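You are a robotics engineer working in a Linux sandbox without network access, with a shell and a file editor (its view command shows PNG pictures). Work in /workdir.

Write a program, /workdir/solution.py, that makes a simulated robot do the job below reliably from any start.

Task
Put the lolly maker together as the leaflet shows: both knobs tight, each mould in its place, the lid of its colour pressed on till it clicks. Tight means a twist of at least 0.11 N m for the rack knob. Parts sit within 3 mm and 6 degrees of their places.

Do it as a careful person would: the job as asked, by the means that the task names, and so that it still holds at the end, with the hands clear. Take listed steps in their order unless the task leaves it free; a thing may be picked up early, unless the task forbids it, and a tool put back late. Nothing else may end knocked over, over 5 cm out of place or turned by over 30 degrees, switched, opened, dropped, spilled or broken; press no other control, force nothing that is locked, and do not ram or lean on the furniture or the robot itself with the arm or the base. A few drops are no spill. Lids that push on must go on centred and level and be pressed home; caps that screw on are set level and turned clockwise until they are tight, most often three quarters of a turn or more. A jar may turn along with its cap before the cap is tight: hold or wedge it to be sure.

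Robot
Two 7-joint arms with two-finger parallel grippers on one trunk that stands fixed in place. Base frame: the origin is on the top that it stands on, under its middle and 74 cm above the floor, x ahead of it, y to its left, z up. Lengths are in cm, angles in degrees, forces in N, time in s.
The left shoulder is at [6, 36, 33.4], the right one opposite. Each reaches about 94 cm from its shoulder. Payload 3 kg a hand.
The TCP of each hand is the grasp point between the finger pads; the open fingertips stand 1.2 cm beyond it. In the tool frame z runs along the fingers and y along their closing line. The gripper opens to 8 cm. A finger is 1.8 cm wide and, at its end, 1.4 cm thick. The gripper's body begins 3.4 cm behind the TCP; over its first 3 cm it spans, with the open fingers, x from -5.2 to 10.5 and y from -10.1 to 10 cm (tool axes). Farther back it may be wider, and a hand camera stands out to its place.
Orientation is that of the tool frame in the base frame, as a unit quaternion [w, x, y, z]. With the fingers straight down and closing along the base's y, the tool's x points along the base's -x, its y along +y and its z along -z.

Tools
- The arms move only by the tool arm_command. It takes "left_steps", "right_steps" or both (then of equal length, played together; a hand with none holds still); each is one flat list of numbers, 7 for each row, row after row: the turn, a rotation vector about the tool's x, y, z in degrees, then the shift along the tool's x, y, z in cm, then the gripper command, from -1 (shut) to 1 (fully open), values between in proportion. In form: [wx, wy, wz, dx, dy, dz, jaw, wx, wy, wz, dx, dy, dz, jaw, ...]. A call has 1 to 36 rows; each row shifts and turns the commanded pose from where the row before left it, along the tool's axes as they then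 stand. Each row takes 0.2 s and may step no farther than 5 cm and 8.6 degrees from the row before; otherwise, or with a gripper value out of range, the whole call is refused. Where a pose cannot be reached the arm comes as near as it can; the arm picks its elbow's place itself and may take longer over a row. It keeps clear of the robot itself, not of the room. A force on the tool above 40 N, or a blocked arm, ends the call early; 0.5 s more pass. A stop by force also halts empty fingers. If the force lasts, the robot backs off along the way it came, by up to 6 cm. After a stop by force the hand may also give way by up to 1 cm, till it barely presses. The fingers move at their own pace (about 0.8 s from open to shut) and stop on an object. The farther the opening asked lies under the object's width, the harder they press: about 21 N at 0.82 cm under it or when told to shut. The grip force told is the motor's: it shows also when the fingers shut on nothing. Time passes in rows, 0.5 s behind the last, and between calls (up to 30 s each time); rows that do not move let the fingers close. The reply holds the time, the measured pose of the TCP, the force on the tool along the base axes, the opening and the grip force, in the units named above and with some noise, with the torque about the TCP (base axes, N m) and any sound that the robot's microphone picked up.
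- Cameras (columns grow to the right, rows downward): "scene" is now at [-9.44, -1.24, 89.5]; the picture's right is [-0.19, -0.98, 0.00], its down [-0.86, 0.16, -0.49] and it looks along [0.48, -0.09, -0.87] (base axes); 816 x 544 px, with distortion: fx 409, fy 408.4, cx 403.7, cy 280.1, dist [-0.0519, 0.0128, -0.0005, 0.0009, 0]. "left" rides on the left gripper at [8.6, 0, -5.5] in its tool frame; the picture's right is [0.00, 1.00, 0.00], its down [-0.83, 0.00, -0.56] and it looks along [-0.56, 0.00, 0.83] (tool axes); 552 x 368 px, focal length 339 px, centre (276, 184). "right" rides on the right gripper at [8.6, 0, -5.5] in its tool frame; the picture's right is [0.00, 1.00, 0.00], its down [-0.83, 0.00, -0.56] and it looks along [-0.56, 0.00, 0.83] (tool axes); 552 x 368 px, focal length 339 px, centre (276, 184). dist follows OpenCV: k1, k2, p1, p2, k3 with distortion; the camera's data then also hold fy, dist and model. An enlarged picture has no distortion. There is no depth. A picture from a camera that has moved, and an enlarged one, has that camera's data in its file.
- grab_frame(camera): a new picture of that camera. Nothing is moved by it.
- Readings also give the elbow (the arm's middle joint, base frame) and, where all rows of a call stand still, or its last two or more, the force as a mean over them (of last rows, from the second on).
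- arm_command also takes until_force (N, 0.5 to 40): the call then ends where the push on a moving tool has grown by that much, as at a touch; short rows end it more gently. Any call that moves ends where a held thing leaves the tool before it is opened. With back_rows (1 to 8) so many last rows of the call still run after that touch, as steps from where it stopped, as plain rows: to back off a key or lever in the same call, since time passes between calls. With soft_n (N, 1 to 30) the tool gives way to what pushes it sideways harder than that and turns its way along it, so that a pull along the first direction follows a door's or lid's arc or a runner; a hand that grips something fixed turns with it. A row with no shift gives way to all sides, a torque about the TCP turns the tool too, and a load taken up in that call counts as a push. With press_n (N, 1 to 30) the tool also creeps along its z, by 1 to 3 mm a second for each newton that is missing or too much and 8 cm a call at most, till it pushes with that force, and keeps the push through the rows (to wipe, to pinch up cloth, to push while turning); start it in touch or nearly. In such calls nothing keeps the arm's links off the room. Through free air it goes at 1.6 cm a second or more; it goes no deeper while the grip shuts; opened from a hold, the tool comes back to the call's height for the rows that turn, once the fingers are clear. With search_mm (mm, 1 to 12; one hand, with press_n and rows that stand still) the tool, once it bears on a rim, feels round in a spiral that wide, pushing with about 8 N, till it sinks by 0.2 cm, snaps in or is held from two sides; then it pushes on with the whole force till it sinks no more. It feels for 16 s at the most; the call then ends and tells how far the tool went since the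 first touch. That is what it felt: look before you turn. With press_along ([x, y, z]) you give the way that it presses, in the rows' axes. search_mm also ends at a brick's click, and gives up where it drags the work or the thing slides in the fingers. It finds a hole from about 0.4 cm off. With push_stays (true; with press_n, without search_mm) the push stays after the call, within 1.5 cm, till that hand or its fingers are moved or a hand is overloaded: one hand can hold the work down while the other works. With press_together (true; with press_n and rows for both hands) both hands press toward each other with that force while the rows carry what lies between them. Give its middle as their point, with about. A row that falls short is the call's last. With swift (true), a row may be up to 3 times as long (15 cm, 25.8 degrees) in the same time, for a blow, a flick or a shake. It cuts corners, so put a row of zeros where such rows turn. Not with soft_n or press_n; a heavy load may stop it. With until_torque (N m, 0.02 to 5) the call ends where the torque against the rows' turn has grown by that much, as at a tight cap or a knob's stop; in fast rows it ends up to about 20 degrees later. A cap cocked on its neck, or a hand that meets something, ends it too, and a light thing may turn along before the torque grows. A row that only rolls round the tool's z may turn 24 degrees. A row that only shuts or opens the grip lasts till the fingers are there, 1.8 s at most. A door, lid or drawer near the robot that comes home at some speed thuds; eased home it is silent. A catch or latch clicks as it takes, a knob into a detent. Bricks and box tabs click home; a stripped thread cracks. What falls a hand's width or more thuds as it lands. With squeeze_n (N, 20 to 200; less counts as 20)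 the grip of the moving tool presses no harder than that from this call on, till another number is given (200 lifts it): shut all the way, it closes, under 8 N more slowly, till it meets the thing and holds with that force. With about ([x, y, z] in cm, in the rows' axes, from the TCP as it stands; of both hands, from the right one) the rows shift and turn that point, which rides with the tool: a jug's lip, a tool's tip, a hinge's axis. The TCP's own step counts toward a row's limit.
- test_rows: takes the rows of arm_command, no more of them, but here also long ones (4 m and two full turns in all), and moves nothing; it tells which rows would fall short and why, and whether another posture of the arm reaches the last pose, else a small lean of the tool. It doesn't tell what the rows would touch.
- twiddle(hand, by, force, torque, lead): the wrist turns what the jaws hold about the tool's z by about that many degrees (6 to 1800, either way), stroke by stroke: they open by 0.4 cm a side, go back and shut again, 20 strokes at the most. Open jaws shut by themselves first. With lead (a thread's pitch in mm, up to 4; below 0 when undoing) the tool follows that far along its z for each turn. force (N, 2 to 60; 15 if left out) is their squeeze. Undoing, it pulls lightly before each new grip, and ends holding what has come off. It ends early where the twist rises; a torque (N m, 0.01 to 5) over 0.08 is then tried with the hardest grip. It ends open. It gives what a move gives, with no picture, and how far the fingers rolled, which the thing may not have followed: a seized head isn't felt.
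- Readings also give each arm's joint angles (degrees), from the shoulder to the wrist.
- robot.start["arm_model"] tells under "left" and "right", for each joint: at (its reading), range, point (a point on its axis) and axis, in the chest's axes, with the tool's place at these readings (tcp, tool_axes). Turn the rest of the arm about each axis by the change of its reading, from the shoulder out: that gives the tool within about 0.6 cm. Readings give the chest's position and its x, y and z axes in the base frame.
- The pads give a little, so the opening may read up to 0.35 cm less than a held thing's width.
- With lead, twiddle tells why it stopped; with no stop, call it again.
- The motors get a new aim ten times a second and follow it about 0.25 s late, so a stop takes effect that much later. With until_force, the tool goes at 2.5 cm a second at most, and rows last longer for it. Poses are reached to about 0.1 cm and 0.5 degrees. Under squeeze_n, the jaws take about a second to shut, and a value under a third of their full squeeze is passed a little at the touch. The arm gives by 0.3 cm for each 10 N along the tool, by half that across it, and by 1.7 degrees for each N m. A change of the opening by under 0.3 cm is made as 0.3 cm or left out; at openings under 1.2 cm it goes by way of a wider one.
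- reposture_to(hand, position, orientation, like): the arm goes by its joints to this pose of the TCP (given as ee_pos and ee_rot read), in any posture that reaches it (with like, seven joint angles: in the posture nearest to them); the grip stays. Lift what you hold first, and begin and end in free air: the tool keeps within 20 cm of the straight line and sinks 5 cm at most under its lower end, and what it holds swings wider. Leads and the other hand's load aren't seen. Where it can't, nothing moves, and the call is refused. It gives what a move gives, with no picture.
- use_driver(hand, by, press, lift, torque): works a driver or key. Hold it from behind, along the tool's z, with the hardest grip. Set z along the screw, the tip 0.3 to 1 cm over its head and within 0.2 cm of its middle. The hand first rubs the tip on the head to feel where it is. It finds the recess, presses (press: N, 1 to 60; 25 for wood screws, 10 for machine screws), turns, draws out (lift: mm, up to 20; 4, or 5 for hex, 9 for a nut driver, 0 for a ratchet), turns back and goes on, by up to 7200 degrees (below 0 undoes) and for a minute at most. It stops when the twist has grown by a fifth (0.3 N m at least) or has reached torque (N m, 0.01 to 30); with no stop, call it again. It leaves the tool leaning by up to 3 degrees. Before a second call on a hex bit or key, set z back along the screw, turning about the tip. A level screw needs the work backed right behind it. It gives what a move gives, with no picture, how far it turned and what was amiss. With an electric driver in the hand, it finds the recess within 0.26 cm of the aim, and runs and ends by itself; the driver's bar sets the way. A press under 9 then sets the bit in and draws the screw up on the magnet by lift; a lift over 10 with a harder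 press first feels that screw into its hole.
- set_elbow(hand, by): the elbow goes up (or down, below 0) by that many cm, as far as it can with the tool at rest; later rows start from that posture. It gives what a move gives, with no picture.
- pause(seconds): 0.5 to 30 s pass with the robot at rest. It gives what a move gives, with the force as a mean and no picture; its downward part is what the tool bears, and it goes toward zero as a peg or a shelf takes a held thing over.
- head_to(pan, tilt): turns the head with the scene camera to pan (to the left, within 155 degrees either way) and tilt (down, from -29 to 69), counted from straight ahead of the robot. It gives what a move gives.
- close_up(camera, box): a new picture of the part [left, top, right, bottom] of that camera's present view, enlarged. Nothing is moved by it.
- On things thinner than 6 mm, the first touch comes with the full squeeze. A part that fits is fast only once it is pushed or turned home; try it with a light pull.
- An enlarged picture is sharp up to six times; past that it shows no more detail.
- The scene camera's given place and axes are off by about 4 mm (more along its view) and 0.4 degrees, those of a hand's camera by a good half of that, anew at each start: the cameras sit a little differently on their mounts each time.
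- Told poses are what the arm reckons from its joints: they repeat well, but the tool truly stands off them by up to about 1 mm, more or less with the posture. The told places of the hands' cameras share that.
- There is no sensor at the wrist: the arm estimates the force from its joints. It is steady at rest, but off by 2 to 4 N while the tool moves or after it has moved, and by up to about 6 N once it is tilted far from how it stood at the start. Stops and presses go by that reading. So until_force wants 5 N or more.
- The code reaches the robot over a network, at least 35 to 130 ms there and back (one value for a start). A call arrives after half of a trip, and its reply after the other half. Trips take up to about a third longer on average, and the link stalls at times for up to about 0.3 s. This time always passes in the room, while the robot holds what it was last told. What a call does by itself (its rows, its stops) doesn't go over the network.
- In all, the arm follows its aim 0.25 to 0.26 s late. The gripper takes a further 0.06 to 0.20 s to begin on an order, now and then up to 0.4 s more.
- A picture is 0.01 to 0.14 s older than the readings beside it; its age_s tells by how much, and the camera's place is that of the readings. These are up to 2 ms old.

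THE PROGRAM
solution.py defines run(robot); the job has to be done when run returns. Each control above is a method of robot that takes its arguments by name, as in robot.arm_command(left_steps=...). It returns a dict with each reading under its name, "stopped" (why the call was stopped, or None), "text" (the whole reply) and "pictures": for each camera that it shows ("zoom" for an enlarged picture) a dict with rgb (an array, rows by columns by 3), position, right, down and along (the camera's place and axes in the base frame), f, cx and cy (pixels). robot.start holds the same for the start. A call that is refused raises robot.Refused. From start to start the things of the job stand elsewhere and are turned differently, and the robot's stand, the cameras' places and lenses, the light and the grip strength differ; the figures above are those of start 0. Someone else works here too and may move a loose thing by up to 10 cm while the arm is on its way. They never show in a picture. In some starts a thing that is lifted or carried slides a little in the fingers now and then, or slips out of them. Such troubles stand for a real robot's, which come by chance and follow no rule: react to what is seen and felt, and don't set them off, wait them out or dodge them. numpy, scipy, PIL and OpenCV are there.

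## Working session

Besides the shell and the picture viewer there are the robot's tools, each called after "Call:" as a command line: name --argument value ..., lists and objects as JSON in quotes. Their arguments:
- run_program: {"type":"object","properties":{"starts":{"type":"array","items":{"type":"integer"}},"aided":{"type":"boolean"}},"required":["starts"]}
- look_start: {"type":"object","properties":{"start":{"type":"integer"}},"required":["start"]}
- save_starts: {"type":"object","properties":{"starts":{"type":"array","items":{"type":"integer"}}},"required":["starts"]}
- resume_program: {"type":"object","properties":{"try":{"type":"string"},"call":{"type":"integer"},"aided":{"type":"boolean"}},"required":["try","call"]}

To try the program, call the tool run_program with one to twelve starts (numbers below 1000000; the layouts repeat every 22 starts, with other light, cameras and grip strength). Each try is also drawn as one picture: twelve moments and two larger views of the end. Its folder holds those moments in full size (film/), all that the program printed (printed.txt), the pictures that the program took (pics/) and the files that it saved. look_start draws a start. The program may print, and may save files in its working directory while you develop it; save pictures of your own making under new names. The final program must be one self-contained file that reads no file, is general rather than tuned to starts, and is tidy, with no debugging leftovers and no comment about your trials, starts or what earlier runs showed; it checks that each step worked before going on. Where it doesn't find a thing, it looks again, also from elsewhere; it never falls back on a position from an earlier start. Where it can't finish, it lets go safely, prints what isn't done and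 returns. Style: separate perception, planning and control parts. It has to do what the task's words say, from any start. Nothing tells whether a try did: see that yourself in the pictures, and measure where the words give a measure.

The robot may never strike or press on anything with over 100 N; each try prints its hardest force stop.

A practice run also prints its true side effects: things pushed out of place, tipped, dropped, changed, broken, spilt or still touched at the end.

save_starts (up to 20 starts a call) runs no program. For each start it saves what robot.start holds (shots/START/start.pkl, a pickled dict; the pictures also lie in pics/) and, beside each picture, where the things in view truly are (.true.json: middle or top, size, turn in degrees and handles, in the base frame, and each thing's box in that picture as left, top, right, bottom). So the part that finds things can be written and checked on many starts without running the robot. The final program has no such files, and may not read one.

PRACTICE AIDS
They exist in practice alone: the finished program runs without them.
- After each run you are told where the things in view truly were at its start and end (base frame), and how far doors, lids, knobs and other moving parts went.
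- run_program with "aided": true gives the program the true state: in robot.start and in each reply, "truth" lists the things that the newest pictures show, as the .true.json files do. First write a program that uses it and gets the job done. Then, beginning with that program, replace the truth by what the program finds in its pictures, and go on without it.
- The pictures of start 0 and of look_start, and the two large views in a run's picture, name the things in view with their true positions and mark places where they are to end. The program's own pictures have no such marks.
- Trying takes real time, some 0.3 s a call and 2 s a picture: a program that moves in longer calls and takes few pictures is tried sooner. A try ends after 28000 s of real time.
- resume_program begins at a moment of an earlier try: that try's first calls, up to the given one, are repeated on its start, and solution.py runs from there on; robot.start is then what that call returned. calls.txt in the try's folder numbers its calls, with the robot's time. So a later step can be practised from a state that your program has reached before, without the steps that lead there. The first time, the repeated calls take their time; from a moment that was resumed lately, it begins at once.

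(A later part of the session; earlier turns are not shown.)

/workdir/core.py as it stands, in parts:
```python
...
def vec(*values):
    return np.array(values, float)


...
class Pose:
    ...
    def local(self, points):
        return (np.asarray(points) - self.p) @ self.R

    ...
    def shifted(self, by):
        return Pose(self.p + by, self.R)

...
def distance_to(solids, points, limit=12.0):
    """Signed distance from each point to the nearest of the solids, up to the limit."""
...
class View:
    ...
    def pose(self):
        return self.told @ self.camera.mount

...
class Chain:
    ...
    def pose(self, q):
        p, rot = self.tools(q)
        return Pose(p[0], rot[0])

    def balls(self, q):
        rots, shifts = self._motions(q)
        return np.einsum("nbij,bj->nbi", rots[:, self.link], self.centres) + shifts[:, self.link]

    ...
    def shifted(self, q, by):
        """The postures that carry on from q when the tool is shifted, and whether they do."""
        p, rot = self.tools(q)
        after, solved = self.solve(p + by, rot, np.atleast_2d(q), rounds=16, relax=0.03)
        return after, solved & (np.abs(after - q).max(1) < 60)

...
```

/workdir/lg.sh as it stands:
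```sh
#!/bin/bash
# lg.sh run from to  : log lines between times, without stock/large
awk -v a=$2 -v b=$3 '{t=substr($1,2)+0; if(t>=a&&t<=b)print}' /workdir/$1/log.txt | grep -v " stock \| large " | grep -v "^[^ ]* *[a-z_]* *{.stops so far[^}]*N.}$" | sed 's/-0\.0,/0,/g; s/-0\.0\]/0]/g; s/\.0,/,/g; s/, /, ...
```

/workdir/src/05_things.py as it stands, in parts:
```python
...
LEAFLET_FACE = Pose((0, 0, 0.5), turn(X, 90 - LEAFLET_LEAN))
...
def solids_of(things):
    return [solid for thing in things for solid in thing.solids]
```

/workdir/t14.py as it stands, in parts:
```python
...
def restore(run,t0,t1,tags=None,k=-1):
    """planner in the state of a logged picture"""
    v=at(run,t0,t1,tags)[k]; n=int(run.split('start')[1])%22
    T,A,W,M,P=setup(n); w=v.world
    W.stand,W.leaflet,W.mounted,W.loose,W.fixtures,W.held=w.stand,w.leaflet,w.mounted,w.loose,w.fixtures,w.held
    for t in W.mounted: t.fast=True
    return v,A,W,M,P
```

```bash
cd /workdir; cat src/20_kin.py
```

```text
# ======================================================================
# Planning: kinematics, clearance and paths
# ======================================================================

class Chain:
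    """Kinematics and outline of one arm, on batches of joint angles."""

    EASY = vec(0, 0, 0, 115, 0, 65, -20)

    def __init__(self, model, chest):
        self.at = vec(*model["at"])
        self.low, self.high = np.array(model["range"], float).T
        self.axes = unit(np.array(model["axis"], float))
        self.points = np.array(model["point"], float) + chest
        self.tool = Pose(vec(*model["tcp"]) + chest, Rotation.from_matrix(np.transpose(model["tool_axes"])).as_matrix())
        self.cross = np.array([np.cross(np.eye(3), a) for a in self.axes])
        self.shoulder = self.points[0]
        self.link, self.centres, self.radii = map(np.array, zip(*self._outline()))

    def _outline(self):
        """Balls that cover the arm, as (link, centre, radius)."""
        p, a = self.points, self.axes
        forearm = a[4] * np.sign(a[4] @ (p[4] - p[3]))
        below_elbow = p[4] - forearm * ((p[4] - p[3]) @ forearm)
        inward = -a[5] * np.sign(a[5][1] * p[0][1])    # the arms are mirror images
        runs = [(0, p[0] * (1, 1, 0) + 5 * Z, p[0] - 12 * Z, 4, 7.5),
                (1, p[1] - 6 * a[1], p[1] + 6 * a[1], 3, 7.0),
                (2, p[1] + 0.3 * (p[2] - p[1]), p[2] + 0.2 * (p[1] - p[2]), 4, 6.8),
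                (3, p[3] - 5.5 * a[3], p[3] + 5.5 * a[3], 3, 6.5),
                (4, below_elbow + 3 * forearm, below_elbow + 17 * forearm, 4, 6.5),
                (5, p[4] - 15 * forearm + 4 * inward, p[4] + 7 * inward, 4, 5.5),
                (5, p[4] - 15 * forearm, p[4], 3, 5.3),
                (6, self.tool((0, 0, -23)), self.tool((0, 0, -15)), 3, 5.0),
                (7, self.tool((0, -7, -9.5)), self.tool((0, 7, -9.5)), 4, 4.0),
                (7, self.tool((0, -8.3, -5.3)), self.tool((0, 8.3, -5.3)), 6, 2.9),
                (7, self.tool((-3.8, 0, -6.3)), self.tool((8.9, 0, -6.8)), 2, 2.5),
                (7, self.tool((0, -4.8, -0.7)), self.tool((0, 4.8, -0.7)), 5, 2.1)]
        return [(link, centre, radius) for link, start, end, count, radius in runs
                for centre in np.linspace(start, end, count)]

    def _motions(self, q):
        """How each link has moved from the model's posture: rotations and shifts."""
        angle = np.radians(np.atleast_2d(q) - self.at)[:, :, None, None]
        own = np.eye(3) + np.sin(angle) * self.cross + (1 - np.cos(angle)) * (self.cross @ self.cross)
        rots, shifts = [np.broadcast_to(np.eye(3), own[:, 0].shape)], [np.zeros((len(own), 3))]
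        for i in range(7):
            rots.append(rots[i] @ own[:, i])
            shifts.append(shifts[i] + (rots[i] - rots[i + 1]) @ self.points[i])
        return np.stack(rots, 1), np.stack(shifts, 1)

    def tools(self, q):
        rots, shifts = self._motions(q)
        return rots[:, 7] @ self.tool.p + shifts[:, 7], rots[:, 7] @ self.tool.R

    def pose(self, q):
        p, rot = self.tools(q)
        return Pose(p[0], rot[0])

    def balls(self, q):
        rots, shifts = self._motions(q)
        return np.einsum("nbij,bj->nbi", rots[:, self.link], self.centres) + shifts[:, self.link]

    def margin(self, q):
        """Degrees to the nearest joint limit, or to the stretched elbow."""
        return np.minimum(np.minimum(q - self.low, self.high - q).min(-1), q[..., 3] - 30)

    def solve(self, p, rot, q, rounds=40, relax=0.25):
        """Inverse kinematics from the seeds q; spare freedom goes into staying off the limits."""
        q = np.array(q, float)
        low, high = self.low + 1.5, self.high - 1.5
        low[3] = 31.0
        for k in range(rounds + 1):
            rots, shifts = self._motions(q)
            tcp = rots[:, 7] @ self.tool.p + shifts[:, 7]
            twist = Rotation.from_matrix(rot @ np.swapaxes(rots[:, 7] @ self.tool.R, 1, 2)).as_rotvec()
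            error = np.hstack([(p - tcp) / 30, twist])
            if k == rounds:
                return q, (norm(error[:, :3]) < 0.002) & (norm(twist) < 0.005)
            axes = np.einsum("njab,jb->nja", rots[:, :7], self.axes)
            points = np.einsum("njab,jb->nja", rots[:, :7], self.points) + shifts[:, :7]
            jac = np.concatenate([np.cross(axes, tcp[:, None] - points) / 30, axes], 2)
            room = np.minimum(q - low, high - q)
            give = np.clip(room / 6, 0.15, 1)[:, :, None]
            push = (np.exp((low - q) / 12) - np.exp((q - high) / 12)) + np.radians(self.EASY - q) * 0.08
            push *= relax * (k < rounds - 6)
            wanted = error - np.einsum("nja,nj->na", jac, push)
            normal = np.swapaxes(jac, 1, 2) @ (give * jac) + 4e-4 * np.eye(6)
            step = (give * jac @ np.linalg.solve(normal, wanted[..., None]))[..., 0] + push
            step /= np.maximum(1, np.abs(step).max(1, keepdims=True) / 0.45)
            q = np.clip(q + np.degrees(step), low, high)

    def shifted(self, q, by):
        """The postures that carry on from q when the tool is shifted, and whether they do."""
        p, rot = self.tools(q)
        after, solved = self.solve(p + by, rot, np.atleast_2d(q), rounds=16, relax=0.03)
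        return after, solved & (np.abs(after - q).max(1) < 60)

    def seeds(self, p, rot, now):
        """Starting postures for the inverse kinematics, several for each tool pose."""
        wrist = p - 20.7 * rot[:, :, 2] - self.shoulder
        bearing = np.degrees(np.arctan2(wrist[:, 1], wrist[:, 0])) * self.axes[0][2]
        seeds = [np.tile(now, (len(p), 1))]
        for roll, swung in ((-160, 0), (-45, 0), (70, 0), (-45, 70), (-45, -70)):
            seed = np.tile(vec(0, abs(swung) / 2, swung, 115 + abs(swung) / 2, -swung / 2, 65, roll), (len(p), 1))
            seed[:, 0] = bearing - swung
            seeds.append(seed)
        return np.stack(seeds, 1)


MAST = [Cone(axis_pose((0, 0, 0), Z), 0, 6.0, 8, 6.0), Cone(axis_pose((0, 0, 0), unit(vec(-0.15, 0, 1))), 0, 5.0, 95, 5.0)]


class Space:
    """What one arm has to keep clear of while the other one stands still."""

    SPARE = vec(3, 3, 3, 3, 3, 1, 1, 0.5)    # for each link, the further room that the robot keeps from the other arm

    def __init__(self, chain, solids, ceiling, other_chain, other_q, load, barred, leeway):
        self.chain, self.solids, self.ceiling, self.barred = chain, list(solids) + MAST, ceiling, barred
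        self.other, self.other_arm = other_chain.balls(other_q), other_chain.link < 7
        self.radii = chain.radii - leeway * (chain.link < 2)
        self.spans = (chain.radii[:, None] + other_chain.radii - leeway * (other_chain.link < 2)
                      + np.maximum.outer(self.SPARE[chain.link], self.SPARE[other_chain.link]))
        self.load = np.zeros((0, 4)) if load is None else balls_round(load)

    def rooms(self, q, travelling=True):
        """For each posture, the least room (cm) round the arm and its height over the ceiling.

        When the arm is not travelling, the gripper and its load are left to a finer check.
        """
        chain, link = self.chain, self.chain.link
        balls, radii, arm, hand = chain.balls(q), self.radii, (link >= 2) & (link < 7), link == 7
        wrist, shoulder, shunned = link >= 5, link <= 2, self.other_arm | travelling
        robot = np.min([self._apart(balls[:, wrist], balls[:, shoulder], radii[wrist, None] + radii[shoulder] - 0.5),
                        self._apart(balls[:, arm], self.other, self.spans[arm]),
                        self._apart(balls[:, hand], self.other[:, shunned], self.spans[hand][:, shunned])], 0)
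        balls, radii = balls[:, arm | (hand & travelling)], radii[arm | (hand & travelling)]
        if travelling:
            p, rot = chain.tools(q)
            balls = np.concatenate([balls, p[:, None] + self.load[:, :3] @ np.swapaxes(rot, 1, 2)], 1)
            radii = np.concatenate([radii, self.load[:, 3]])
        room, height = (distance_to(self.solids, balls, 14) - radii).min(1), (balls[..., 2] - radii).min(1)
        return np.array([np.min([room, robot, height], 0), height - self.ceiling * travelling])

    @staticmethod
    def _apart(a, b, spans):
        square = (a * a).sum(-1)[:, :, None] + (b * b).sum(-1)[:, None] - 2 * a @ np.swapaxes(b, 1, 2)
        return (np.sqrt(np.maximum(square, 0)) - spans).min((1, 2))

    def postures(self, poses, now, travelling=True):
        """Postures for the tool poses: for each, the index of its pose, its joint angles and its cost."""
        chain = self.chain
        p, rot = np.array([pose.p for pose in poses]), np.array([pose.R for pose in poses])
        seeds = chain.seeds(p, rot, now)
        index = np.repeat(np.arange(len(poses)), seeds.shape[1])
        q, solved = chain.solve(p[index], rot[index], seeds.reshape(-1, 7))
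        _, distinct = np.unique(np.column_stack([index, np.rint(q / 25)])[solved], axis=0, return_index=True)
        index, q = index[solved][distinct], q[solved][distinct]
        cost = self.cost(q, now, travelling) if len(q) else np.zeros(0)
        usable = np.isfinite(cost)
        return index[usable], q[usable], cost[usable]

    def cost(self, q, now, travelling=True):
        room, margin = self.rooms(q, travelling).min(0), self.chain.margin(q)
        cost = (12 / (margin + 1) + 3 / np.maximum(room, 0.1) + np.abs(q - now) @ vec(1, 1, 1, 1, 1, 1, 0.6) / 400
                + np.maximum(np.abs(q[:, [2, 4]]) - 60, 0).sum(1) / 100
                + np.maximum(np.abs(q[:, 2]) - 100, 0) / 15 + np.maximum(-35 - q[:, 1], 0) / 10
                + np.maximum(-10 - q[:, 5], 0) / 3
                + np.maximum(q[:, 0] + q[:, 2] * np.cos(np.radians(q[:, 1])) - 30, 0) / 35
                + sum(10 * (np.abs(q - barred)[:, :5].max(1) < 22) for barred in self.barred))
        return np.where((room > 1.0) & (margin > 2.5), cost, np.inf)

    def path(self, start, goal, wanted=2.5):
        """Waypoints from one posture to another, or None."""
        ends = self.rooms(np.array([start, goal])).T - 0.2

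        def is_free(a, b):
            steps = np.linspace(a, b, int(np.abs(b - a).max() / 2.5) + 2)
            eased = [end[:, None] + np.abs(steps - q).max(1) / 12 for end, q in zip(ends, (start, goal))]
            return (self.rooms(steps) >= np.minimum(wanted, np.minimum(*eased))).all()

        if len(self.load):
            route = self._straight(start, goal, is_free)
            if route:
                return route[1:]
        route = [start, goal] if is_free(start, goal) else self._straight(start, goal, is_free)
        route = route or self._explore(start, goal, is_free)
        if route is None:
            return None
        short = [route[0]]
        while len(route) > 1:
            route = route[max(k for k in range(1, len(route)) if k == 1 or is_free(route[0], route[k])):]
            short.append(route[0])
        return short[1:]

    def _straight(self, start, goal, is_free):
        """Tries to take the tool along the straight line, then along ever higher arches."""
        ends = self.chain.tools(np.array([start, goal]))[0]
        count = int(norm(ends[1] - ends[0]) / 20 + np.abs(goal - start)[:6].max() / 70) + 1
        for rise in (0, 2, 5, 9, 14, 22):
            postures, places = np.linspace(start, goal, count + 1), np.linspace(*ends, count + 1)
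            vias, _ = self.chain.shifted(postures, places + rise * Z - self.chain.tools(postures)[0])
            for route in ([start, *vias[1:-1], goal], [start, *vias, goal]):
                if all(is_free(a, b) for a, b in itertools.pairwise(route)):
                    return route
        return None

    def _explore(self, start, goal, is_free):
        """Grows a tree of free moves from both ends until they meet."""
        random = np.random.default_rng(0)
        low = np.maximum(np.minimum(start, goal) - 45, self.chain.low + 4)
        high = np.minimum(np.maximum(start, goal) + 45, self.chain.high - 4)
        trees = [[[start]], [[goal]]]
        for k in range(800):
            grown, waiting = trees[k % 2], trees[1 - k % 2]
            aim = random.uniform(low, high)
            branch = min(grown, key=lambda b: norm(b[-1] - aim))
            new = branch[-1] + unit(aim - branch[-1]) * min(45, norm(aim - branch[-1]))
            if is_free(branch[-1], new):
                grown.append(branch + [new])
                facing = min(waiting, key=lambda b: norm(b[-1] - new))
                if is_free(new, facing[-1]):
                    return (grown[-1] + facing[::-1])[::1 if k % 2 == 0 else -1]
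        return None


def balls_round(thing):
    """Balls (x, y, z, radius) that cover a held thing."""
    if thing.kind == "rack":
        balls = [(x, y, 0.4, 1.4) for x in np.linspace(-7.5, 7.5, 7) for y in np.linspace(-4.5, 4.5, 5)]
        balls += [(*stud, 0.4, 1.5) for stud in STUDS]
    else:
        balls = [(0, 0, z, radius) for z, radius in {"mould": ((1, 1.7), (3.3, 1.8), (5.6, 2.0)), "knob": ((0.75, 1.5),),
                                                     "lid": ((-4.2, 0.8), (-2.5, 0.8), (0.2, 2.1), (2.6, 1.1))}[thing.kind]]
    balls = np.array(balls, float)
    return np.column_stack([thing.pose(balls[:, :3]), balls[:, 3]])


def viewing(target, heading, elevation, distance):
    """The tool pose at which the hand's camera looks down on the target from that distance."""
    rot = pointing_down(heading, elevation - 90 + CAMERA_PITCH)
    return Pose(target - direction(heading, 90 + elevation) * distance - rot @ CAMERA_AT, rot)


def viewpoints(target, distance, earlier, solids):
    """Tool poses for a look at the target, and a cost for each: clear lines unlike the earlier ones are cheap."""
    ways = [(heading, elevation) for heading in range(0, 360, 30) for elevation in (48, 60, 72, 86)]
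    poses = [viewing(target, heading, elevation, distance) for heading, elevation in ways]
    costs = []
    for pose, (_, elevation) in zip(poses, ways):
        eye = pose(CAMERA_AT)
        apart = min([angle_between(eye - target, view.pose.p - target) for view in earlier], default=90)
        costs.append(abs(elevation - 64) / 15 + max(50 - apart, 0) / 8
                     + 8 * hidden_by(solids, target + circle(0.8, 0.5, 4), eye).mean())
    return poses, np.array(costs)
```

```bash
cd /workdir; grep -n "\] pick \|leant\|TROUBLE" runs/036_start157/log.txt runs/036_start168/log.txt | cut -c1-210 | sed 's/runs\/036_start//'; ls runs/036_start157/film; grep -n "backdrop" src/*.py | cut -c1-140; grep -n "class Table" -A62 src/10_views.py
```

```text
157/log.txt:40:[210] pick rack [21.11, -18.96, 1.75] tilt 0.0 left place 0 2.68 4.2 cost 4.65 [10.9, 32.45, 62.03, 128.52, -43.27, 43.74, -123.07]
157/log.txt:150:[444] pick knob [47.21, 43.53, 0.75] tilt 0.0 left place 0 2.64 4.84 cost 5.22 [-100.93, 18.6, 85.02, 150.91, -36.05, 32.68, -164.69]
157/log.txt:155:[470]     arm_command STOP stopped in row 4 (left hand): the arm was blocked (forearm on something outside) {'the left forearm leant on something, up to 43 N': '', 'hardest press o
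157/log.txt:156:[472]     arm_command STOP stopped in row 5 (left hand): the arm was blocked (forearm on something outside) {'the left forearm leant on something, up to 27 N': '', 'hardest press o
157/log.txt:158:[473]     arm_command STOP stopped in row 2 (left hand): the arm was blocked (forearm on something outside) {'the left forearm leant on something, up to 54 N': '', 'hardest press o
157/log.txt:160:[473] TROUBLE the left hand is stopped on its way in 
157/log.txt:194:[489] pick knob [47.18, 43.53, 0.75] tilt 0.0 left place 8 2.64 4.84 cost 5.22 [-64.98, -5.04, 56.5, 156.64, -4.01, 20.47, -131.86]
157/log.txt:200:[505]     arm_command STOP stopped in row 4 (left hand): the arm was blocked (forearm on something outside) {'the left forearm leant on something, up to 56 N': '', 'hardest press o
157/log.txt:201:[508]     arm_command STOP stopped in row 5 (left hand): the arm was blocked (forearm on something outside) {'the left forearm leant on something, up to 42 N': '', 'hardest press o
157/log.txt:203:[509]     arm_command STOP stopped in row 7 (left hand): the arm was blocked (forearm on something outside) {'the left forearm leant on something, up to 41 N': '', 'hardest press o
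157/log.txt:205:[511]     arm_command STOP stopped in row 3 (left hand): the arm was blocked (forearm on something outside) {'the left forearm leant on something, up to 45 N': '', 'hardest press o
157/log.txt:207:[511] TROUBLE the left hand is stopped on its way in 
157/log.txt:243:[529] pick knob [47.18, 43.54, 0.75] tilt 0.0 left place -16 2.64 4.84 cost 5.37 [-15.33, 2.68, 1.59, 147.66, 23.71, 38.66, -133.43]
157/log.txt:294:[597] pick knob [37.89, 52.78, 1.31] tilt 90.55 left move -45 2.64 4.84 cost 19.92 [-22.87, 15.37, -10.21, 130.6, 11.97, 79.54, 5.68]
157/log.txt:353:[678] pick knob [47.26, 43.72, 0.75] tilt 0.0 left place 0 2.64 4.84 cost 5.15 [-100.83, 18.58, 84.71, 150.77, -35.98, 32.69, -164.95]
157/log.txt:361:[697]     arm_command STOP stopped in row 4 (left hand): the arm was blocked (forearm on something outside) {'the left forearm leant on something, up to 166 N': '', 'hardest press 
157/log.txt:362:[698]     arm_command STOP stopped in row 5 (left hand): the arm was blocked (forearm on something outside) {'the left forearm leant on something, up to 36 N': '', 'hardest press o
157/log.txt:364:[699]     arm_command STOP stopped in row 3 (left hand): the arm was blocked (forearm on something outside) {'the left forearm leant on something, up to 34 N': '', 'hardest press o
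157/log.txt:366:[699] TROUBLE the left hand is stopped on its way in 
157/log.txt:398:[713] pick knob [47.28, 43.72, 0.75] tilt 0.0 left place 0 2.64 4.84 cost 5.31 [-99.61, 12.78, 84.73, 151.64, -26.32, 29.79, -139.06]
157/log.txt:405:[730]     arm_command STOP stopped in row 4 (left hand): the arm was blocked (forearm on something outside) {'the left forearm leant on something, up to 159 N': '', 'hardest press 
157/log.txt:406:[731]     arm_command STOP stopped in row 5 (left hand): the arm was blocked (forearm on something outside) {'the left forearm leant on something, up to 28 N': '', 'hardest press o
157/log.txt:408:[733]     arm_command STOP stopped in row 2 (left hand): the arm was blocked (forearm on something outside) {'the left forearm leant on something, up to 43 N': '', 'hardest press o
157/log.txt:410:[733] TROUBLE the left hand is stopped on its way in 
157/log.txt:442:[747] pick knob [47.28, 43.72, 0.75] tilt 0.0 left place 8 2.64 4.84 cost 4.6 [-63.32, -4.48, 54.33, 156.02, -6.58, 21.48, -124.85]
157/log.txt:448:[762]     arm_command STOP stopped in row 4 (left hand): the arm was blocked (forearm on something outside) {'the left forearm leant on something, up to 103 N': '', 'hardest press 
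157/log.txt:449:[764]     arm_command STOP stopped in row 5 (left hand): the arm was blocked (forearm on something outside) {'the left forearm leant on something, up to 37 N': '', 'hardest press o
157/log.txt:451:[766]     arm_command STOP stopped in row 7 (left hand): the arm was blocked (forearm on something outside) {'the left forearm leant on something, up to 22 N': '', 'hardest press o
157/log.txt:453:[768]     arm_command STOP stopped in row 3 (left hand): the arm was blocked (forearm on something outside) {'the left forearm leant on something, up to 41 N': '', 'hardest press o
157/log.txt:455:[768] TROUBLE the left hand is stopped on its way in 
157/log.txt:489:[784] pick knob [47.27, 43.72, 0.75] tilt 0.0 left place 16 2.64 4.84 cost 4.56 [-6.58, 4.45, -7.03, 144.41, 17.23, 43.89, 31.58]
168/log.txt:38:[224] pick rack [22.32, -15.51, 1.73] tilt 0.0 left place 0 2.68 4.2 cost 4.39 [2.64, 29.6, 66.34, 134.42, -43.19, 41.39, -124.05]
168/log.txt:147:[470] pick knob [56.86, 37.5, 0.75] tilt 0.0 left place -8 2.64 4.84 cost 3.33 [-9.74, 14.66, 7.37, 130.1, 1.19, 42.9, -161.35]
168/log.txt:172:[538] pick knob [59.64, -1.8, 1.29] tilt 90.7 left move -75 2.64 4.84 cost 21.54 [-10.51, 39.8, 46.15, 112.6, -47.4, 30.02, -161.92]
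168/log.txt:204:[586] pick knob [51.59, 40.4, 0.75] tilt 0.0 left place 8 2.64 4.84 cost 4.88 [-91.08, 17.4, 79.52, 148.64, -36.72, 24.7, -166.21]
168/log.txt:207:[630]     arm_command STOP stopped in row 4 (left hand): the arm was blocked (forearm on something outside) {'the left forearm leant on something, up to 67 N': '', 'hardest press o
168/log.txt:208:[631]     arm_command STOP stopped in row 2 (left hand): the arm was blocked (forearm on something outside) {'the left forearm leant on something, up to 43 N': '', 'hardest press o
168/log.txt:210:[634]     arm_command STOP stopped in row 7 (left hand): the arm was blocked (forearm on something outside) {'the left forearm leant on something, up to 42 N': '', 'hardest press o
168/log.txt:212:[635]     arm_command STOP stopped in row 2 (left hand): the arm was blocked (forearm on something outside) {'the left forearm leant on something, up to 40 N': '', 'hardest press o
168/log.txt:214:[635] TROUBLE the left hand is stopped on its way in 
168/log.txt:246:[649] pick knob [51.64, 40.42, 0.75] tilt 0.0 left place 16 2.64 4.84 cost 4.11 [-9.2, 10.99, 2.14, 134.3, 6.25, 50.03, 14.51]
168/log.txt:261:[671] TROUBLE the knob slipped out of the left hand 
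168/log.txt:294:[692] pick knob [61.38, 36.04, 0.74] tilt 0.0 left place 0 2.64 4.84 cost 3.52 [-13.19, 18.45, 12.96, 126.52, -7.0, 35.66, -63.19]
168/log.txt:427:[804] pick knob [54.78, 12.19, 5.55] tilt 180.0 right move -135 2.64 4.84 cost 18.36 [20.92, 41.18, 17.78, 94.53, 42.58, 54.44, 61.63]
168/log.txt:436:[816] pick knob [54.82, 12.18, 6.1] tilt 180.0 right move -135 2.64 4.84 cost 17.94 [18.76, 44.12, 20.35, 89.98, 36.02, 59.8, 60.95]
168/log.txt:499:[876] pick knob [59.49, -1.41, 1.28] tilt 89.91 right move -60 2.64 4.84 cost 21.64 [32.15, 29.57, 7.15, 109.03, -47.85, 47.21, -64.47]
168/log.txt:565:[943] pick knob [60.31, -1.81, 0.75] tilt 0.0 right place 0 2.64 4.84 cost 3.31 [35.69, 30.13, -3.76, 106.46, 2.74, 43.49, 50.02]
00_0s.png
01_32s.png
02_80s.png
03_113s.png
04_160s.png
05_237s.png
06_359s.png
07_482s.png
08_558s.png
09_667s.png
10_785s.png
11_858s.png
src/15_world.py:12:        self.backdrop = []    # the solids that stand for what is behind the table
src/25_grips.py:144:        solids += self.world.backdrop
src/25_grips.py:273:        solids = solids_of(thing for thing in things if thing.kind != "tray") + MAST + self.world.backdrop
src/32_motion.py:20:        return Space(chains[hand], solids_of(things) + world.backdrop, world.ceiling, chains[other], other_q,
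src/40_scout.py:71:        world.backdrop = world.table.beyond(world.leaflet.pose.R[:, 1])
```

```bash
cd /workdir; ./lg.sh runs/036_start157 440 474 260; awk '$2>=440 && $2<=476' runs/036_start157/calls.txt | tr '\n' ';'; grep -n "class Table" -A66 src/12_search.py; cat off.py | head -60
```

```text
[444] stand [0.01,0.01,0.0] -0.06 sup 0.97 0.9
[444] mounted 1 loose 14
[444] SABOTAGE DONE
[444] pick knob [47.21,43.53,0.75] tilt 0.0 left place 0 2.64 4.84 cost 5.22 [-100.93,18.6,85.02,150.91,-36.05,32.68,-164.69]
[461] posture differs [-62.52,-0.87,52.82,136.04,-12.35,36.32,-125.95] [-35.2,-0.7,25.5,136.1,-12.7,36.4,-125.9]
[463] posture differs [-83.74,-0.33,82.84,138.58,-1.4,29.95,-167.2] [-29.6,-0.1,28.7,138.6,-2,30,-166.9]
[468] confirm knob [47.21,43.53,0.75] shift 0.02 sup 1.0 1.0 share 0.84
[468] joint [47.22,43.54,0.76] tilt 0.0 sup 0.99
[470] STOP row 4 (left hand): the arm was blocked (forearm on something outside) {'the left forearm leant on something,up to 43 N': '','hardest press of base,trunk or arm so far': '39 N'}
[472] STOP row 5 (left hand): the arm was blocked (forearm on something outside) {'the left forearm leant on something,up to 27 N': '','hardest press of base,trunk or arm so far': '39 N'}
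[472] advance left short [-0.01,-0.45,-8.78] force [1.3,-1,0.6]
[473] STOP row 2 (left hand): the arm was blocked (forearm on something outside) {'the left forearm leant on something,up to 54 N': '','hardest press of base,trunk or arm so far': '41 N'}
[473] advance left short [-0.12,-0.5,-8.7] force [0.8,-1,2.5]
[473] TROUBLE the left hand is stopped on its way in 
[474] {'hardest press of base,trunk or arm so far': '41 N'}
288 440.8 s reposture_to;289 443.6 s reposture_to;290 444.4 s arm_command;291 444.4 s grab_frame;292 456.1 s reposture_to;293 459.0 s reposture_to;294 460.7 s reposture_to;295 462.9 s reposture_to;296 464.3 s reposture_to;297 465.7 s reposture_to;298 467.2 s reposture_to;299 468.1 s arm_command;300 468.2 s close_up;301 470.5 s arm_command;302 471.8 s arm_command;303 472.8 s arm_command;304 473.5 s arm_command;305 475.3 s arm_command;10:class Table:
11-    """The table's outline: the rectangle round the green that the scene camera sees."""
12-
13-    def __init__(self, view):
14-        green = cv2.morphologyEx((view.maps["table"] > 0.6) * view.open, cv2.MORPH_OPEN, np.ones((5, 5), np.uint8))
15-        _, labels, stats, _ = cv2.connectedComponentsWithStats(green)
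16-        areas = stats[:, cv2.CC_STAT_AREA] * (np.arange(len(stats)) > 0)
17-        rows, columns = np.nonzero(areas[labels] > 0.1 * areas.max())
18-        if not len(rows):
19-            raise Trouble("the table does not show")
20-        points = view.on_level(np.column_stack([columns, rows]), 0)[:, :2]
21-        self.corners = cv2.convexHull(cv2.boxPoints(cv2.minAreaRect(points.astype(np.float32))))[:, 0].astype(float)
22-        edges = np.roll(self.corners, -1, 0) - self.corners
23-        self.normals = unit(np.stack([edges[:, 1], -edges[:, 0]], 1))
24-
25-    def room(self, points):
26-        """How far inside the outline each point lies."""
27-        return ((self.corners * self.normals).sum(1) - np.asarray(points)[..., :2] @ self.normals.T).min(-1)
28-
29-    def beyond(self, way):
30-        """Boxes to keep out of past the edge that faces this way: low furniture may adjoin, with tall things on it."""
31-        k = (self.normals @ way[:2]).argmax()
32-        edge = flat_pose(*self.corners[k], 0, heading_of(self.normals[k]))
33-        return [box_between((past, -150, 0), (past + 40, 150, height)).moved(edge) for past, height in ((2, 19), (9, 40))]
34-
35-    def grid(self, spacing, margin):
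36-        ticks = [np.arange(low, high, spacing) for low, high in zip(self.corners.min(0), self.corners.max(0))]
37-        points = np.stack(np.meshgrid(*ticks, [0.0]), -1).reshape(-1, 3)
38-        return points[self.room(points) > margin]
39-
40-
41-def coloured_places(view, table, known):
42-    """The places on the table where the view shows a part's colour that no known thing accounts for."""
43-    coloured = (sum(view.maps[colour] for colour in PART_COLOURS) > 0.6) * unaccounted(view, known)
44-    rows, columns = np.nonzero(cv2.erode(coloured, np.ones((3, 3), np.uint8)))
45-    points = view.on_level(np.column_stack([columns, rows]), 3.0)
46-    points = np.unique(np.rint(points[(table.room(points) > -1) & (points[:, 0] > 0)] / 3), axis=0) * 3
47-    return points * (1, 1, 0)
48-
49-
50-def unseen_places(views, table, standing):
51-    """The free places on the table of which none of the views gives a near look."""
52-    places = table.grid(5, 1) + Z
53-    places = places[(distance_to(solids_of(standing), places + Z) > 0.5) & (places[:, 0] > 0)]
54-    for view in views:
55-        if len(places):
56-            near = np.array([view.scale(place) > 7 for place in places]) & view.shows(view.project(places))
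57-            places = places[~near | hidden_by(solids_of(standing), places, view.pose.p)]
58-    return places * (1, 1, 0)
59-
60-
61-def spots_covering(points, radius):
62-    """A few spots such that every point is within the radius of one."""
63-    spots = []
64-    while len(points):
65-        near = norm(points[:, None] - points) < radius
66-        best = near[near.sum(1).argmax()]
67-        spots.append(points[best].mean(0))
68-        points = points[~best]
69-    return spots
70-
71-
72-def unaccounted(view, known):
73-    return view.open * (1 - cv2.dilate(view.silhouette(solids_of(known)), np.ones((5, 5), np.uint8)))
74-
75-
76-def evidence(view, material, known=()):
from core import *
import pickle,glob,time
np.set_printoptions(linewidth=200,suppress=True,precision=2)
def load(run,only=None,mounts=False):
    import os
    cams={'scene':Camera('scene',.6),'left':Camera('left',.25),'right':Camera('right',.25)}; V=[]
    for n,f in enumerate(sorted(glob.glob(run+'/k/*.pkl'))):
        if only is not None and n not in only: continue
        p=pickle.load(open(f,'rb')); p['rgb']=cv2.imdecode(p['png'],1); c=cams[p['cam']]
        if mounts: c.mount=Pose(*p['mount']); c.tint=p['tint']; c.slack=.05 if norm(c.mount.p)>0 else c.slack
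        v=View(p,c); m=p['mask']; v.mask_robot([Box(Pose(a,b),h) for a,b,h in m[0]] if isinstance(m[0],list) else [] if m[0] is None else hand_boxes(v.told@CAMERA_IN_TOOL.inverse(),m[0],False),*m[1:]); v.world=unpack(p.get('world')); v.tag,v.n,v.t=p['tag'],n,p['t']; V.append(v)
    return (pickle.load(open(run+'/truth.pkl','rb')) if os.path.exists(run+'/truth.pkl') else None),V,cams
def pic(v,gain=1.3): return np.clip(v.rgb*255*gain,0,255).astype(np.uint8)
def draw(view,things,gain=1.3):
    im=np.clip(view.rgb*255*gain,0,255).astype(np.uint8).copy()
    for t in things:
        P,n=outline(t,view)
        for u,v in view.project(P):
            if 0<=u<im.shape[1]-1 and 0<=v<im.shape[0]-1: im[int(round(v)),int(round(u))]=(255,255,255) if t.kind not in('stand','leaflet') else (255,0,255)
    return im
def classes(v):
    m=v.maps; c=lambda k,col:m[k][...,None]*np.array(col)
    im=c('red',(255,0,0))+c('yellow',(255,255,0))+c('green',(0,255,0))+c('blue',(0,80,255))+c('wood',(120,70,30))+c('table',(30,70,60))+c('white',(200,200,200))+c('slate',(90,0,110))
    return (np.clip(im,0,255)*v.open[...,None]).astype(np.uint8)
def save(name,ims,cols=3,sc=1):
    ims=[cv2.resize(i,(int(552*sc),int(368*sc)),interpolation=cv2.INTER_AREA) for i in ims]
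    while len(ims)%cols: ims.append(ims[0]*0)
    cv2.imwrite(name,np.vstack([np.hstack(ims[i:i+cols]) for i in range(0,len(ims),cols)])[...,::-1])
def at(run,t0,t1,tags=None,cam=None):
    import os
    idx=run+'/idx.pkl'
    if not os.path.exists(idx): pickle.dump([(lambda p:(p['t'],p['tag'],p['cam']))(pickle.load(open(f,'rb'))) for f in sorted(glob.glob(run+'/k/*.pkl'))],open(idx,'wb'))
    I=pickle.load(open(idx,'rb'))
    return load(run,{n for n,(t,g,c) in enumerate(I) if t0-.51<=t<=t1+.51 and (not tags or g in tags) and (not cam or c in cam)},True)[1]
def tool_of(v): return v.told@CAMERA_IN_TOOL.inverse()

def unpack(d):
    if not d: return None
    w=World(); f=lambda e:e and Thing(e[0],e[1],Pose(e[2],e[3])); w.stand,w.leaflet=f(d['stand']),f(d['leaflet']); w.mounted,w.loose,w.fixtures=([*map(f,d[k])] for k in('mounted','loose','fixtures')); w.held={h:f(t) for h,t in d['held'].items()}
    w.tools={h:Pose(*e) for h,e in d['tools'].items()}; w.inhand=[w.in_hand(h,w.tools[h]) for h in w.held]; return w
```

View /workdir/runs/036_start157/film.png

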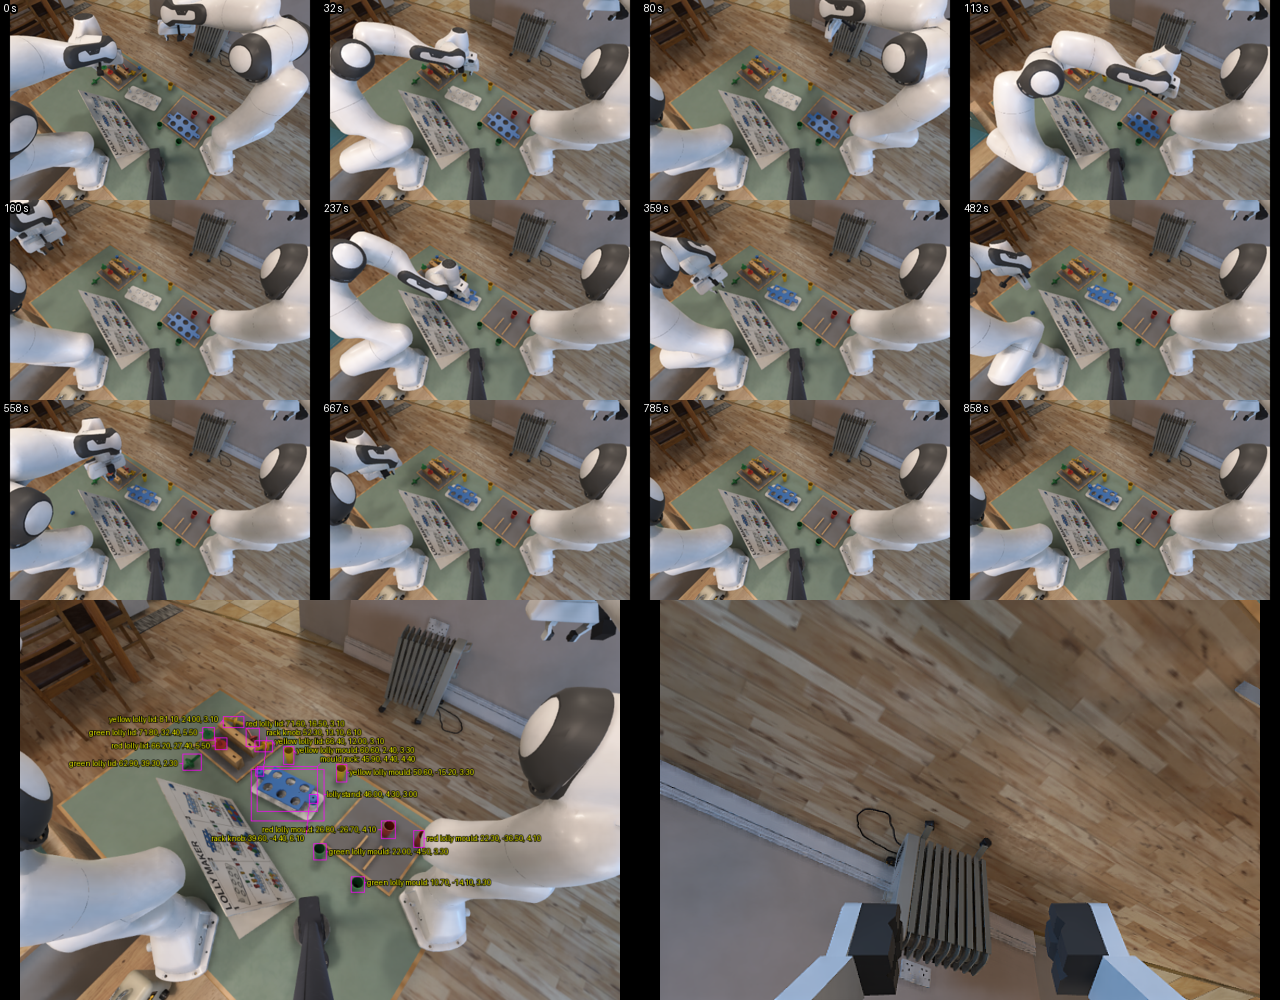

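```bash
cd /workdir; cat t14.py | head -30; grep -n -i "leaflet" src/00_base.py src/05_things.py src/15_world.py; cat src/15_world.py; cat > solution.py <<'E'
def run(robot):
    r=robot.start
    print(r['left_ee_pos'], r['left_joint angles'], r['left_elbow'])
E
```

```text
from t10 import *
def restore(run,t0,t1,tags=None,k=-1):
    """planner in the state of a logged picture"""
    v=at(run,t0,t1,tags)[k]; n=int(run.split('start')[1])%22
    T,A,W,M,P=setup(n); w=v.world
    W.stand,W.leaflet,W.mounted,W.loose,W.fixtures,W.held=w.stand,w.leaflet,w.mounted,w.loose,w.fixtures,w.held
    for t in W.mounted: t.fast=True
    return v,A,W,M,P
src/05_things.py:17:LEAFLET_SIZE, LEAFLET_LEAN = (42.0, 29.7), 30.0
src/05_things.py:18:LEAFLET_FACE = Pose((0, 0, 0.5), turn(X, 90 - LEAFLET_LEAN))
src/05_things.py:37:    "leaflet": [box_between((-21.0, 0, -0.4), (21.0, 29.7, 0)).moved(LEAFLET_FACE),
src/15_world.py:7:        self.table = self.stand = self.leaflet = None
src/15_world.py:13:        self.ceiling = LEAFLET_FACE((0, LEAFLET_SIZE[1], 0))[2] + 0.8    # the arms travel above this height
src/15_world.py:21:        return [thing for thing in (self.leaflet, self.stand) if thing] + self.fixtures + [*map(self.on_stand, self.mounted)]


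class World:
    """What is known, at present, about the things on the table."""

    def __init__(self):
        self.table = self.stand = self.leaflet = None
        self.fixtures = []    # the trays and the holders
        self.loose = []       # the rack and the parts that wait their turn
        self.mounted = []     # what has been put on the stand, in the stand's frame
        self.held = {}        # what each hand holds, in its tool frame
        self.backdrop = []    # the solids that stand for what is behind the table
        self.ceiling = LEAFLET_FACE((0, LEAFLET_SIZE[1], 0))[2] + 0.8    # the arms travel above this height

    def on_stand(self, thing):
        return thing.at(self.stand.pose @ thing.pose)

    @property
    def standing(self):
        """Everything but the loose and the held things."""
        return [thing for thing in (self.leaflet, self.stand) if thing] + self.fixtures + [*map(self.on_stand, self.mounted)]

    @property
    def has_rack(self):
        return any(thing.kind == "rack" for thing in self.mounted)

    def others(self, thing=None):
        return [other for other in self.standing + self.loose if other is not thing]

    def in_hand(self, hand, tool):
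        return self.held[hand].at(tool @ self.held[hand].pose)

    def is_on_stand(self, thing):
        return bool((np.abs(self.stand.pose.local(thing.centre))[:2] < SOLIDS["stand"][0].half[:2] + 1).all())

    def seated(self, kind, seat):
        return next((thing for thing in self.mounted if thing.kind == kind and norm(thing.pose.p - seat.p) < 2), None)

    def count(self, kind, colour=None):
        return sum(thing.kind == kind and colour in (None, thing.colour)
                   for thing in (*self.loose, *self.mounted, *self.held.values()))
```

Call:
resume_program --try "036_start157" --call 301

```text
start 157: the program ran to its end; ended at 470 s after 0 calls; force stops 0; side effects: none; picture: runs/039_start157/film.png
truly, at the start (base frame, cm): lolly stand middle [45.2, 4.8, 3.0], turned 57.0 degrees; mould rack middle [21.1, -19.1, 2.2], turned 44.0 degrees; red lolly mould middle [26.8, -26.7, 4.1], turned 44.0 degrees; yellow lolly mould middle [60.6, 2.4, 3.3], turned 13.0 degrees; green lolly mould middle [10.7, -14.1, 3.3], turned 139.0 degrees; green lolly mould middle [22.0, -4.5, 3.3], turned -125.0 degrees; red lolly mould middle [22.3, -36.5, 4.1], turned -171.0 degrees; yellow lolly mould middle [50.6, -15.2, 3.3], turned -46.0 degrees; rack knob middle [87.0, 24.4, 1.6], turned 104.0 degrees; rack knob middle [72.6, 6.1, 1.6], turned -116.0 degrees; red lolly lid middle [71.6, 16.5, 3.1], turned -130.0 degrees; yellow lolly lid middle [66.4, 12.0, 3.1], turned -42.0 degrees; green lolly lid middle [71.8, 32.4, 5.5], turned 42.0 degrees; green lolly lid middle [62.9, 39.3, 2.3], turned 92.0 degrees; red lolly lid middle [66.2, 27.4, 5.5], turned 42.0 degrees; yellow lolly lid middle [81.1, 24.0, 3.1], turned -46.0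 degrees
truly, at the end (base frame, cm): lolly stand middle [45.1, 4.9, 3.0], turned 57.0 degrees; mould rack middle [45.2, 4.9, 4.4], turned 57.0 degrees; red lolly mould middle [26.8, -26.7, 4.1], turned 44.0 degrees; yellow lolly mould middle [60.6, 2.4, 3.3], turned 13.0 degrees; green lolly mould middle [10.7, -14.1, 3.3], turned 139.0 degrees; green lolly mould middle [22.0, -4.5, 3.3], turned -125.0 degrees; red lolly mould middle [22.3, -36.5, 4.1], turned -171.0 degrees; yellow lolly mould middle [50.6, -15.2, 3.3], turned -46.0 degrees; rack knob middle [38.0, 52.7, 1.3], turned 136.0 degrees; rack knob middle [47.2, 43.4, 0.8], turned 25.0 degrees; red lolly lid middle [71.6, 16.5, 3.1], turned -130.0 degrees; yellow lolly lid middle [66.4, 12.0, 3.1], turned -42.0 degrees; green lolly lid middle [71.8, 32.4, 5.5], turned 42.0 degrees; green lolly lid middle [62.9, 39.3, 2.3], turned 92.0 degrees; red lolly lid middle [66.2, 27.4, 5.5], turned 42.0 degrees; yellow lolly lid middle [81.1, 24.0, 3.1], turned -46.0 degrees
[47.21, 44.0, 11.5] [-91.1, 20.5, 73.4, 150.1, -41.7, 30.6, -161.1] [13.59, 49.5, 62.21]
```

```bash
cd /workdir; cat t10.py | head -24; sed -n 30,45p src/05_things.py; cat > _a.py <<'E'
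from t14 import *
v,A,W,M,P=restore('runs/036_start157',467,469)
print(W.leaflet.pose.p,W.leaflet.pose.yaw)
ch=A.chains['left']; S=solids_of([W.leaflet])
def rep(q):
    b=ch.balls(q)[0]; d=distance_to(S,b[None],30)[0]-ch.radii
    print(q,ch.pose(q).p)
    for k in np.argsort(d)[:4]: print('   link',ch.link[k],k,b[k],ch.radii[k],round(d[k],2), (W.leaflet.pose@LEAFLET_FACE).local(b[k]))
rep(vec(-91.1, 20.5, 73.4, 150.1, -41.7, 30.6, -161.1))
q=vec(-100.93,18.6,85.02,150.91,-36.05,32.68,-164.69); rep(q)
z=ch.pose(q).p[2]
for dz in (z-11.5,z-6,z-1.5):
    q2=q
    for _ in range(4): q2=ch.shifted(q2,-dz/4*Z)[0][0]
    rep(q2)
E
python _a.py
```

```text
from off import *
import core,mock,sys
TB=Table(load('runs/021_start0',[0])[1][0])
def setup(n):
    T=mock.layout(n); S=mock.Sim(n,T); A=Arms(S); W=World(); W.table=TB; W.leaflet,W.stand=T[:2]; W.fixtures=T[2:5]; W.loose=T[6:]; W.ceiling=CLUTTER_TOP; W.backdrop=TB.beyond(W.leaflet.pose.R[:,1])
    M=Motion(A,W); P=Planner(M)
    for h in HANDS: A.reply[h+'_joint angles']=M.PARKED
    return T,A,W,M,P
def why(n,xy,alone=False):
    T,A,W,M,P=setup(n); t=min(W.loose,key=lambda t:norm(t.centre[:2]-xy))
    if alone: W.loose=[t]
    F=axis_pose(t.pose.p,t.pose.axis); G=[g for g in GRIPS[t.kind] if (F.R@g.tool.axis)[2]<-.62]; tools=[F@g.tool for g in G]; th=W.others()
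    c=squeeze_cost(tools,[g.gap for g in G],Z,solids_of(x for x in th if x.kind!='tray'),solids_of(x for x in th if x.kind=='tray')); ok=np.flatnonzero(np.isfinite(c))
    print(n,t,t.centre,'tilt',round(t.pose.tilt),'head',round(heading_of(t.pose.axis)),len(G),'free',len(ok),sorted({(G[k].lean,G[k].width) for k in ok}))
    for h in HANDS if len(ok) else ():
        sp=M.space(h,M.PARKED); p,r=np.array([tools[k].p for k in ok]),np.array([tools[k].R for k in ok]); sd=sp.chain.seeds(p,r,M.PARKED); i=np.repeat(np.arange(len(ok)),sd.shape[1])
        q,s=sp.chain.solve(p[i],r[i],sd.reshape(-1,7)); q,i=q[s],i[s]
        if len(q):
            room,mar=sp.rooms(q,False)[0],sp.chain.margin(q); k=np.argmax(np.minimum(room*2,mar)); print('  ',h,'ik',len(q),'best',G[ok[i[k]]].lean,q[k].round(),'room',room[k].round(1),'margin',mar[k].round(1),'hover',P._hover(sp,q[k:k+1],Z)[1])
    r=P.pick(t); print('   pick',r and (r.hand,r.grip.use,r.grip.lean,r.grip.width,round(r.cost,1),r.way.round(1),r.q.round()))
    "rack": [box_between((-8.4, -5.4, 0), (8.4, 5.4, RACK_THICK)), box_between((-10.8, -1.2, 0), (10.8, 1.2, RACK_THICK)),
             *(Cone(upright_at(*at), 0, 1.34, RACK_THICK, 1.34) for at in STUDS)],
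    "stand": [box_between((-12.5, -5.8, 0), (12.5, 5.8, PLATE_TOP)),
              *(Cone(upright_at(*at), PLATE_TOP, 1.1, POST_TOP, 0.9) for at in STUDS),
              *(Cone(upright_at(*at), POST_TOP, 0.3, STUD_TOP, 0.3) for at in STUDS)],
    "tray": [box_between((*-TRAY_HALF, 0), (*TRAY_HALF, TRAY_TOP))],
    "holders": [box_between((-10.0, y - 1.6, TRAY_TOP), (10.0, y + 1.6, HOLDER_TOP)) for y in (0.0, 7.5)],
    "leaflet": [box_between((-21.0, 0, -0.4), (21.0, 29.7, 0)).moved(LEAFLET_FACE),
                box_between((-21.0, 0, 0), (21.0, 18.8, 0.5)), box_between((-15.0, 8.0, 0), (15.0, 17.0, 14.0))],
}
SKIN = {kind: np.vstack([solid.surface(0.6) for solid in SOLIDS[kind]]) for kind in ("mould", "lid", "knob", "rack")}
MIDDLE = {"mould": MOULD_HEIGHT / 2, "lid": -0.7, "knob": KNOB_HEIGHT / 2}


@dataclass(eq=False)
class Thing:
[27.56 13.63  0.  ] 30.2700812657205
[ -91.1   20.5   73.4  150.1  -41.7   30.6 -161.1] [47.23 43.95 11.5 ]
   link 5 21 [36.67 40.09 32.21] 5.5 1.39 [21.2  36.59  0.04]
   link 7 31 [47.26 36.92 20.98] 4.0 3.89 [28.76 22.82  1.43]
   link 7 37 [47.26 35.63 16.78] 2.9 4.21 [28.11 18.63  0.29]
   link 0 0 [ 6.01 35.99  5.  ] 7.5 4.73 [ -7.34  18.98 -23.88]
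[-100.93   18.6    85.02  150.91  -36.05   32.68 -164.69] [47.23 43.51 13.71]
   link 5 21 [36.89 39.08 34.42] 5.5 3.04 [20.89 38.01  1.99]
   link 7 31 [47.23 36.51 23.21] 4.0 4.04 [28.53 24.58  2.83]
   link 7 37 [47.23 35.21 19.01] 2.9 4.18 [27.87 20.39  1.71]
   link 0 0 [ 6.01 35.99  5.  ] 7.5 4.73 [ -7.34  18.98 -23.88]
[ -90.69   20.27   73.5   150.32  -41.23   30.26 -161.09] [47.23 43.51 11.5 ]
   link 5 21 [36.63 39.74 32.2 ] 5.5 1.25 [21.   36.44  0.28]
   link 7 31 [47.23 36.51 21.  ] 4.0 3.72 [28.53 22.67  1.73]
   link 7 37 [47.23 35.21 16.8 ] 2.9 4.0 [27.87 18.47  0.6 ]
   link 0 0 [ 6.01 35.99  5.  ] 7.5 4.73 [ -7.34  18.98 -23.88]
[ -69.68   25.49   49.71  147.59  -52.84   24.33 -152.64] [47.23 43.51  6.  ]
   link 5 21 [36.19 41.34 26.7 ] 5.5 -1.05 [21.43 32.48 -3.85]
   link 5 20 [34.82 43.18 31.26] 5.5 2.97 [21.17 37.56 -3.54]
   link 7 31 [47.23 36.51 15.5 ] 4.0 3.55 [28.53 17.91 -1.02]
   link 7 37 [47.23 35.21 11.3 ] 2.9 4.19 [27.87 13.71 -2.15]
[ -58.17   31.61   36.36  143.88  -62.59   20.49 -145.05] [47.23 43.51  1.5 ]
   link 5 21 [36.   42.82 22.2 ] 5.5 1.46 [22.01 29.27 -7.29]
   link 5 20 [35.14 44.64 26.89] 5.5 2.4 [22.18 34.33 -6.69]
   link 7 31 [47.23 36.51 11.  ] 4.0 4.06 [28.53 14.01 -3.27]
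   link 0 0 [ 6.01 35.99  5.  ] 7.5 4.73 [ -7.34  18.98 -23.88]
```

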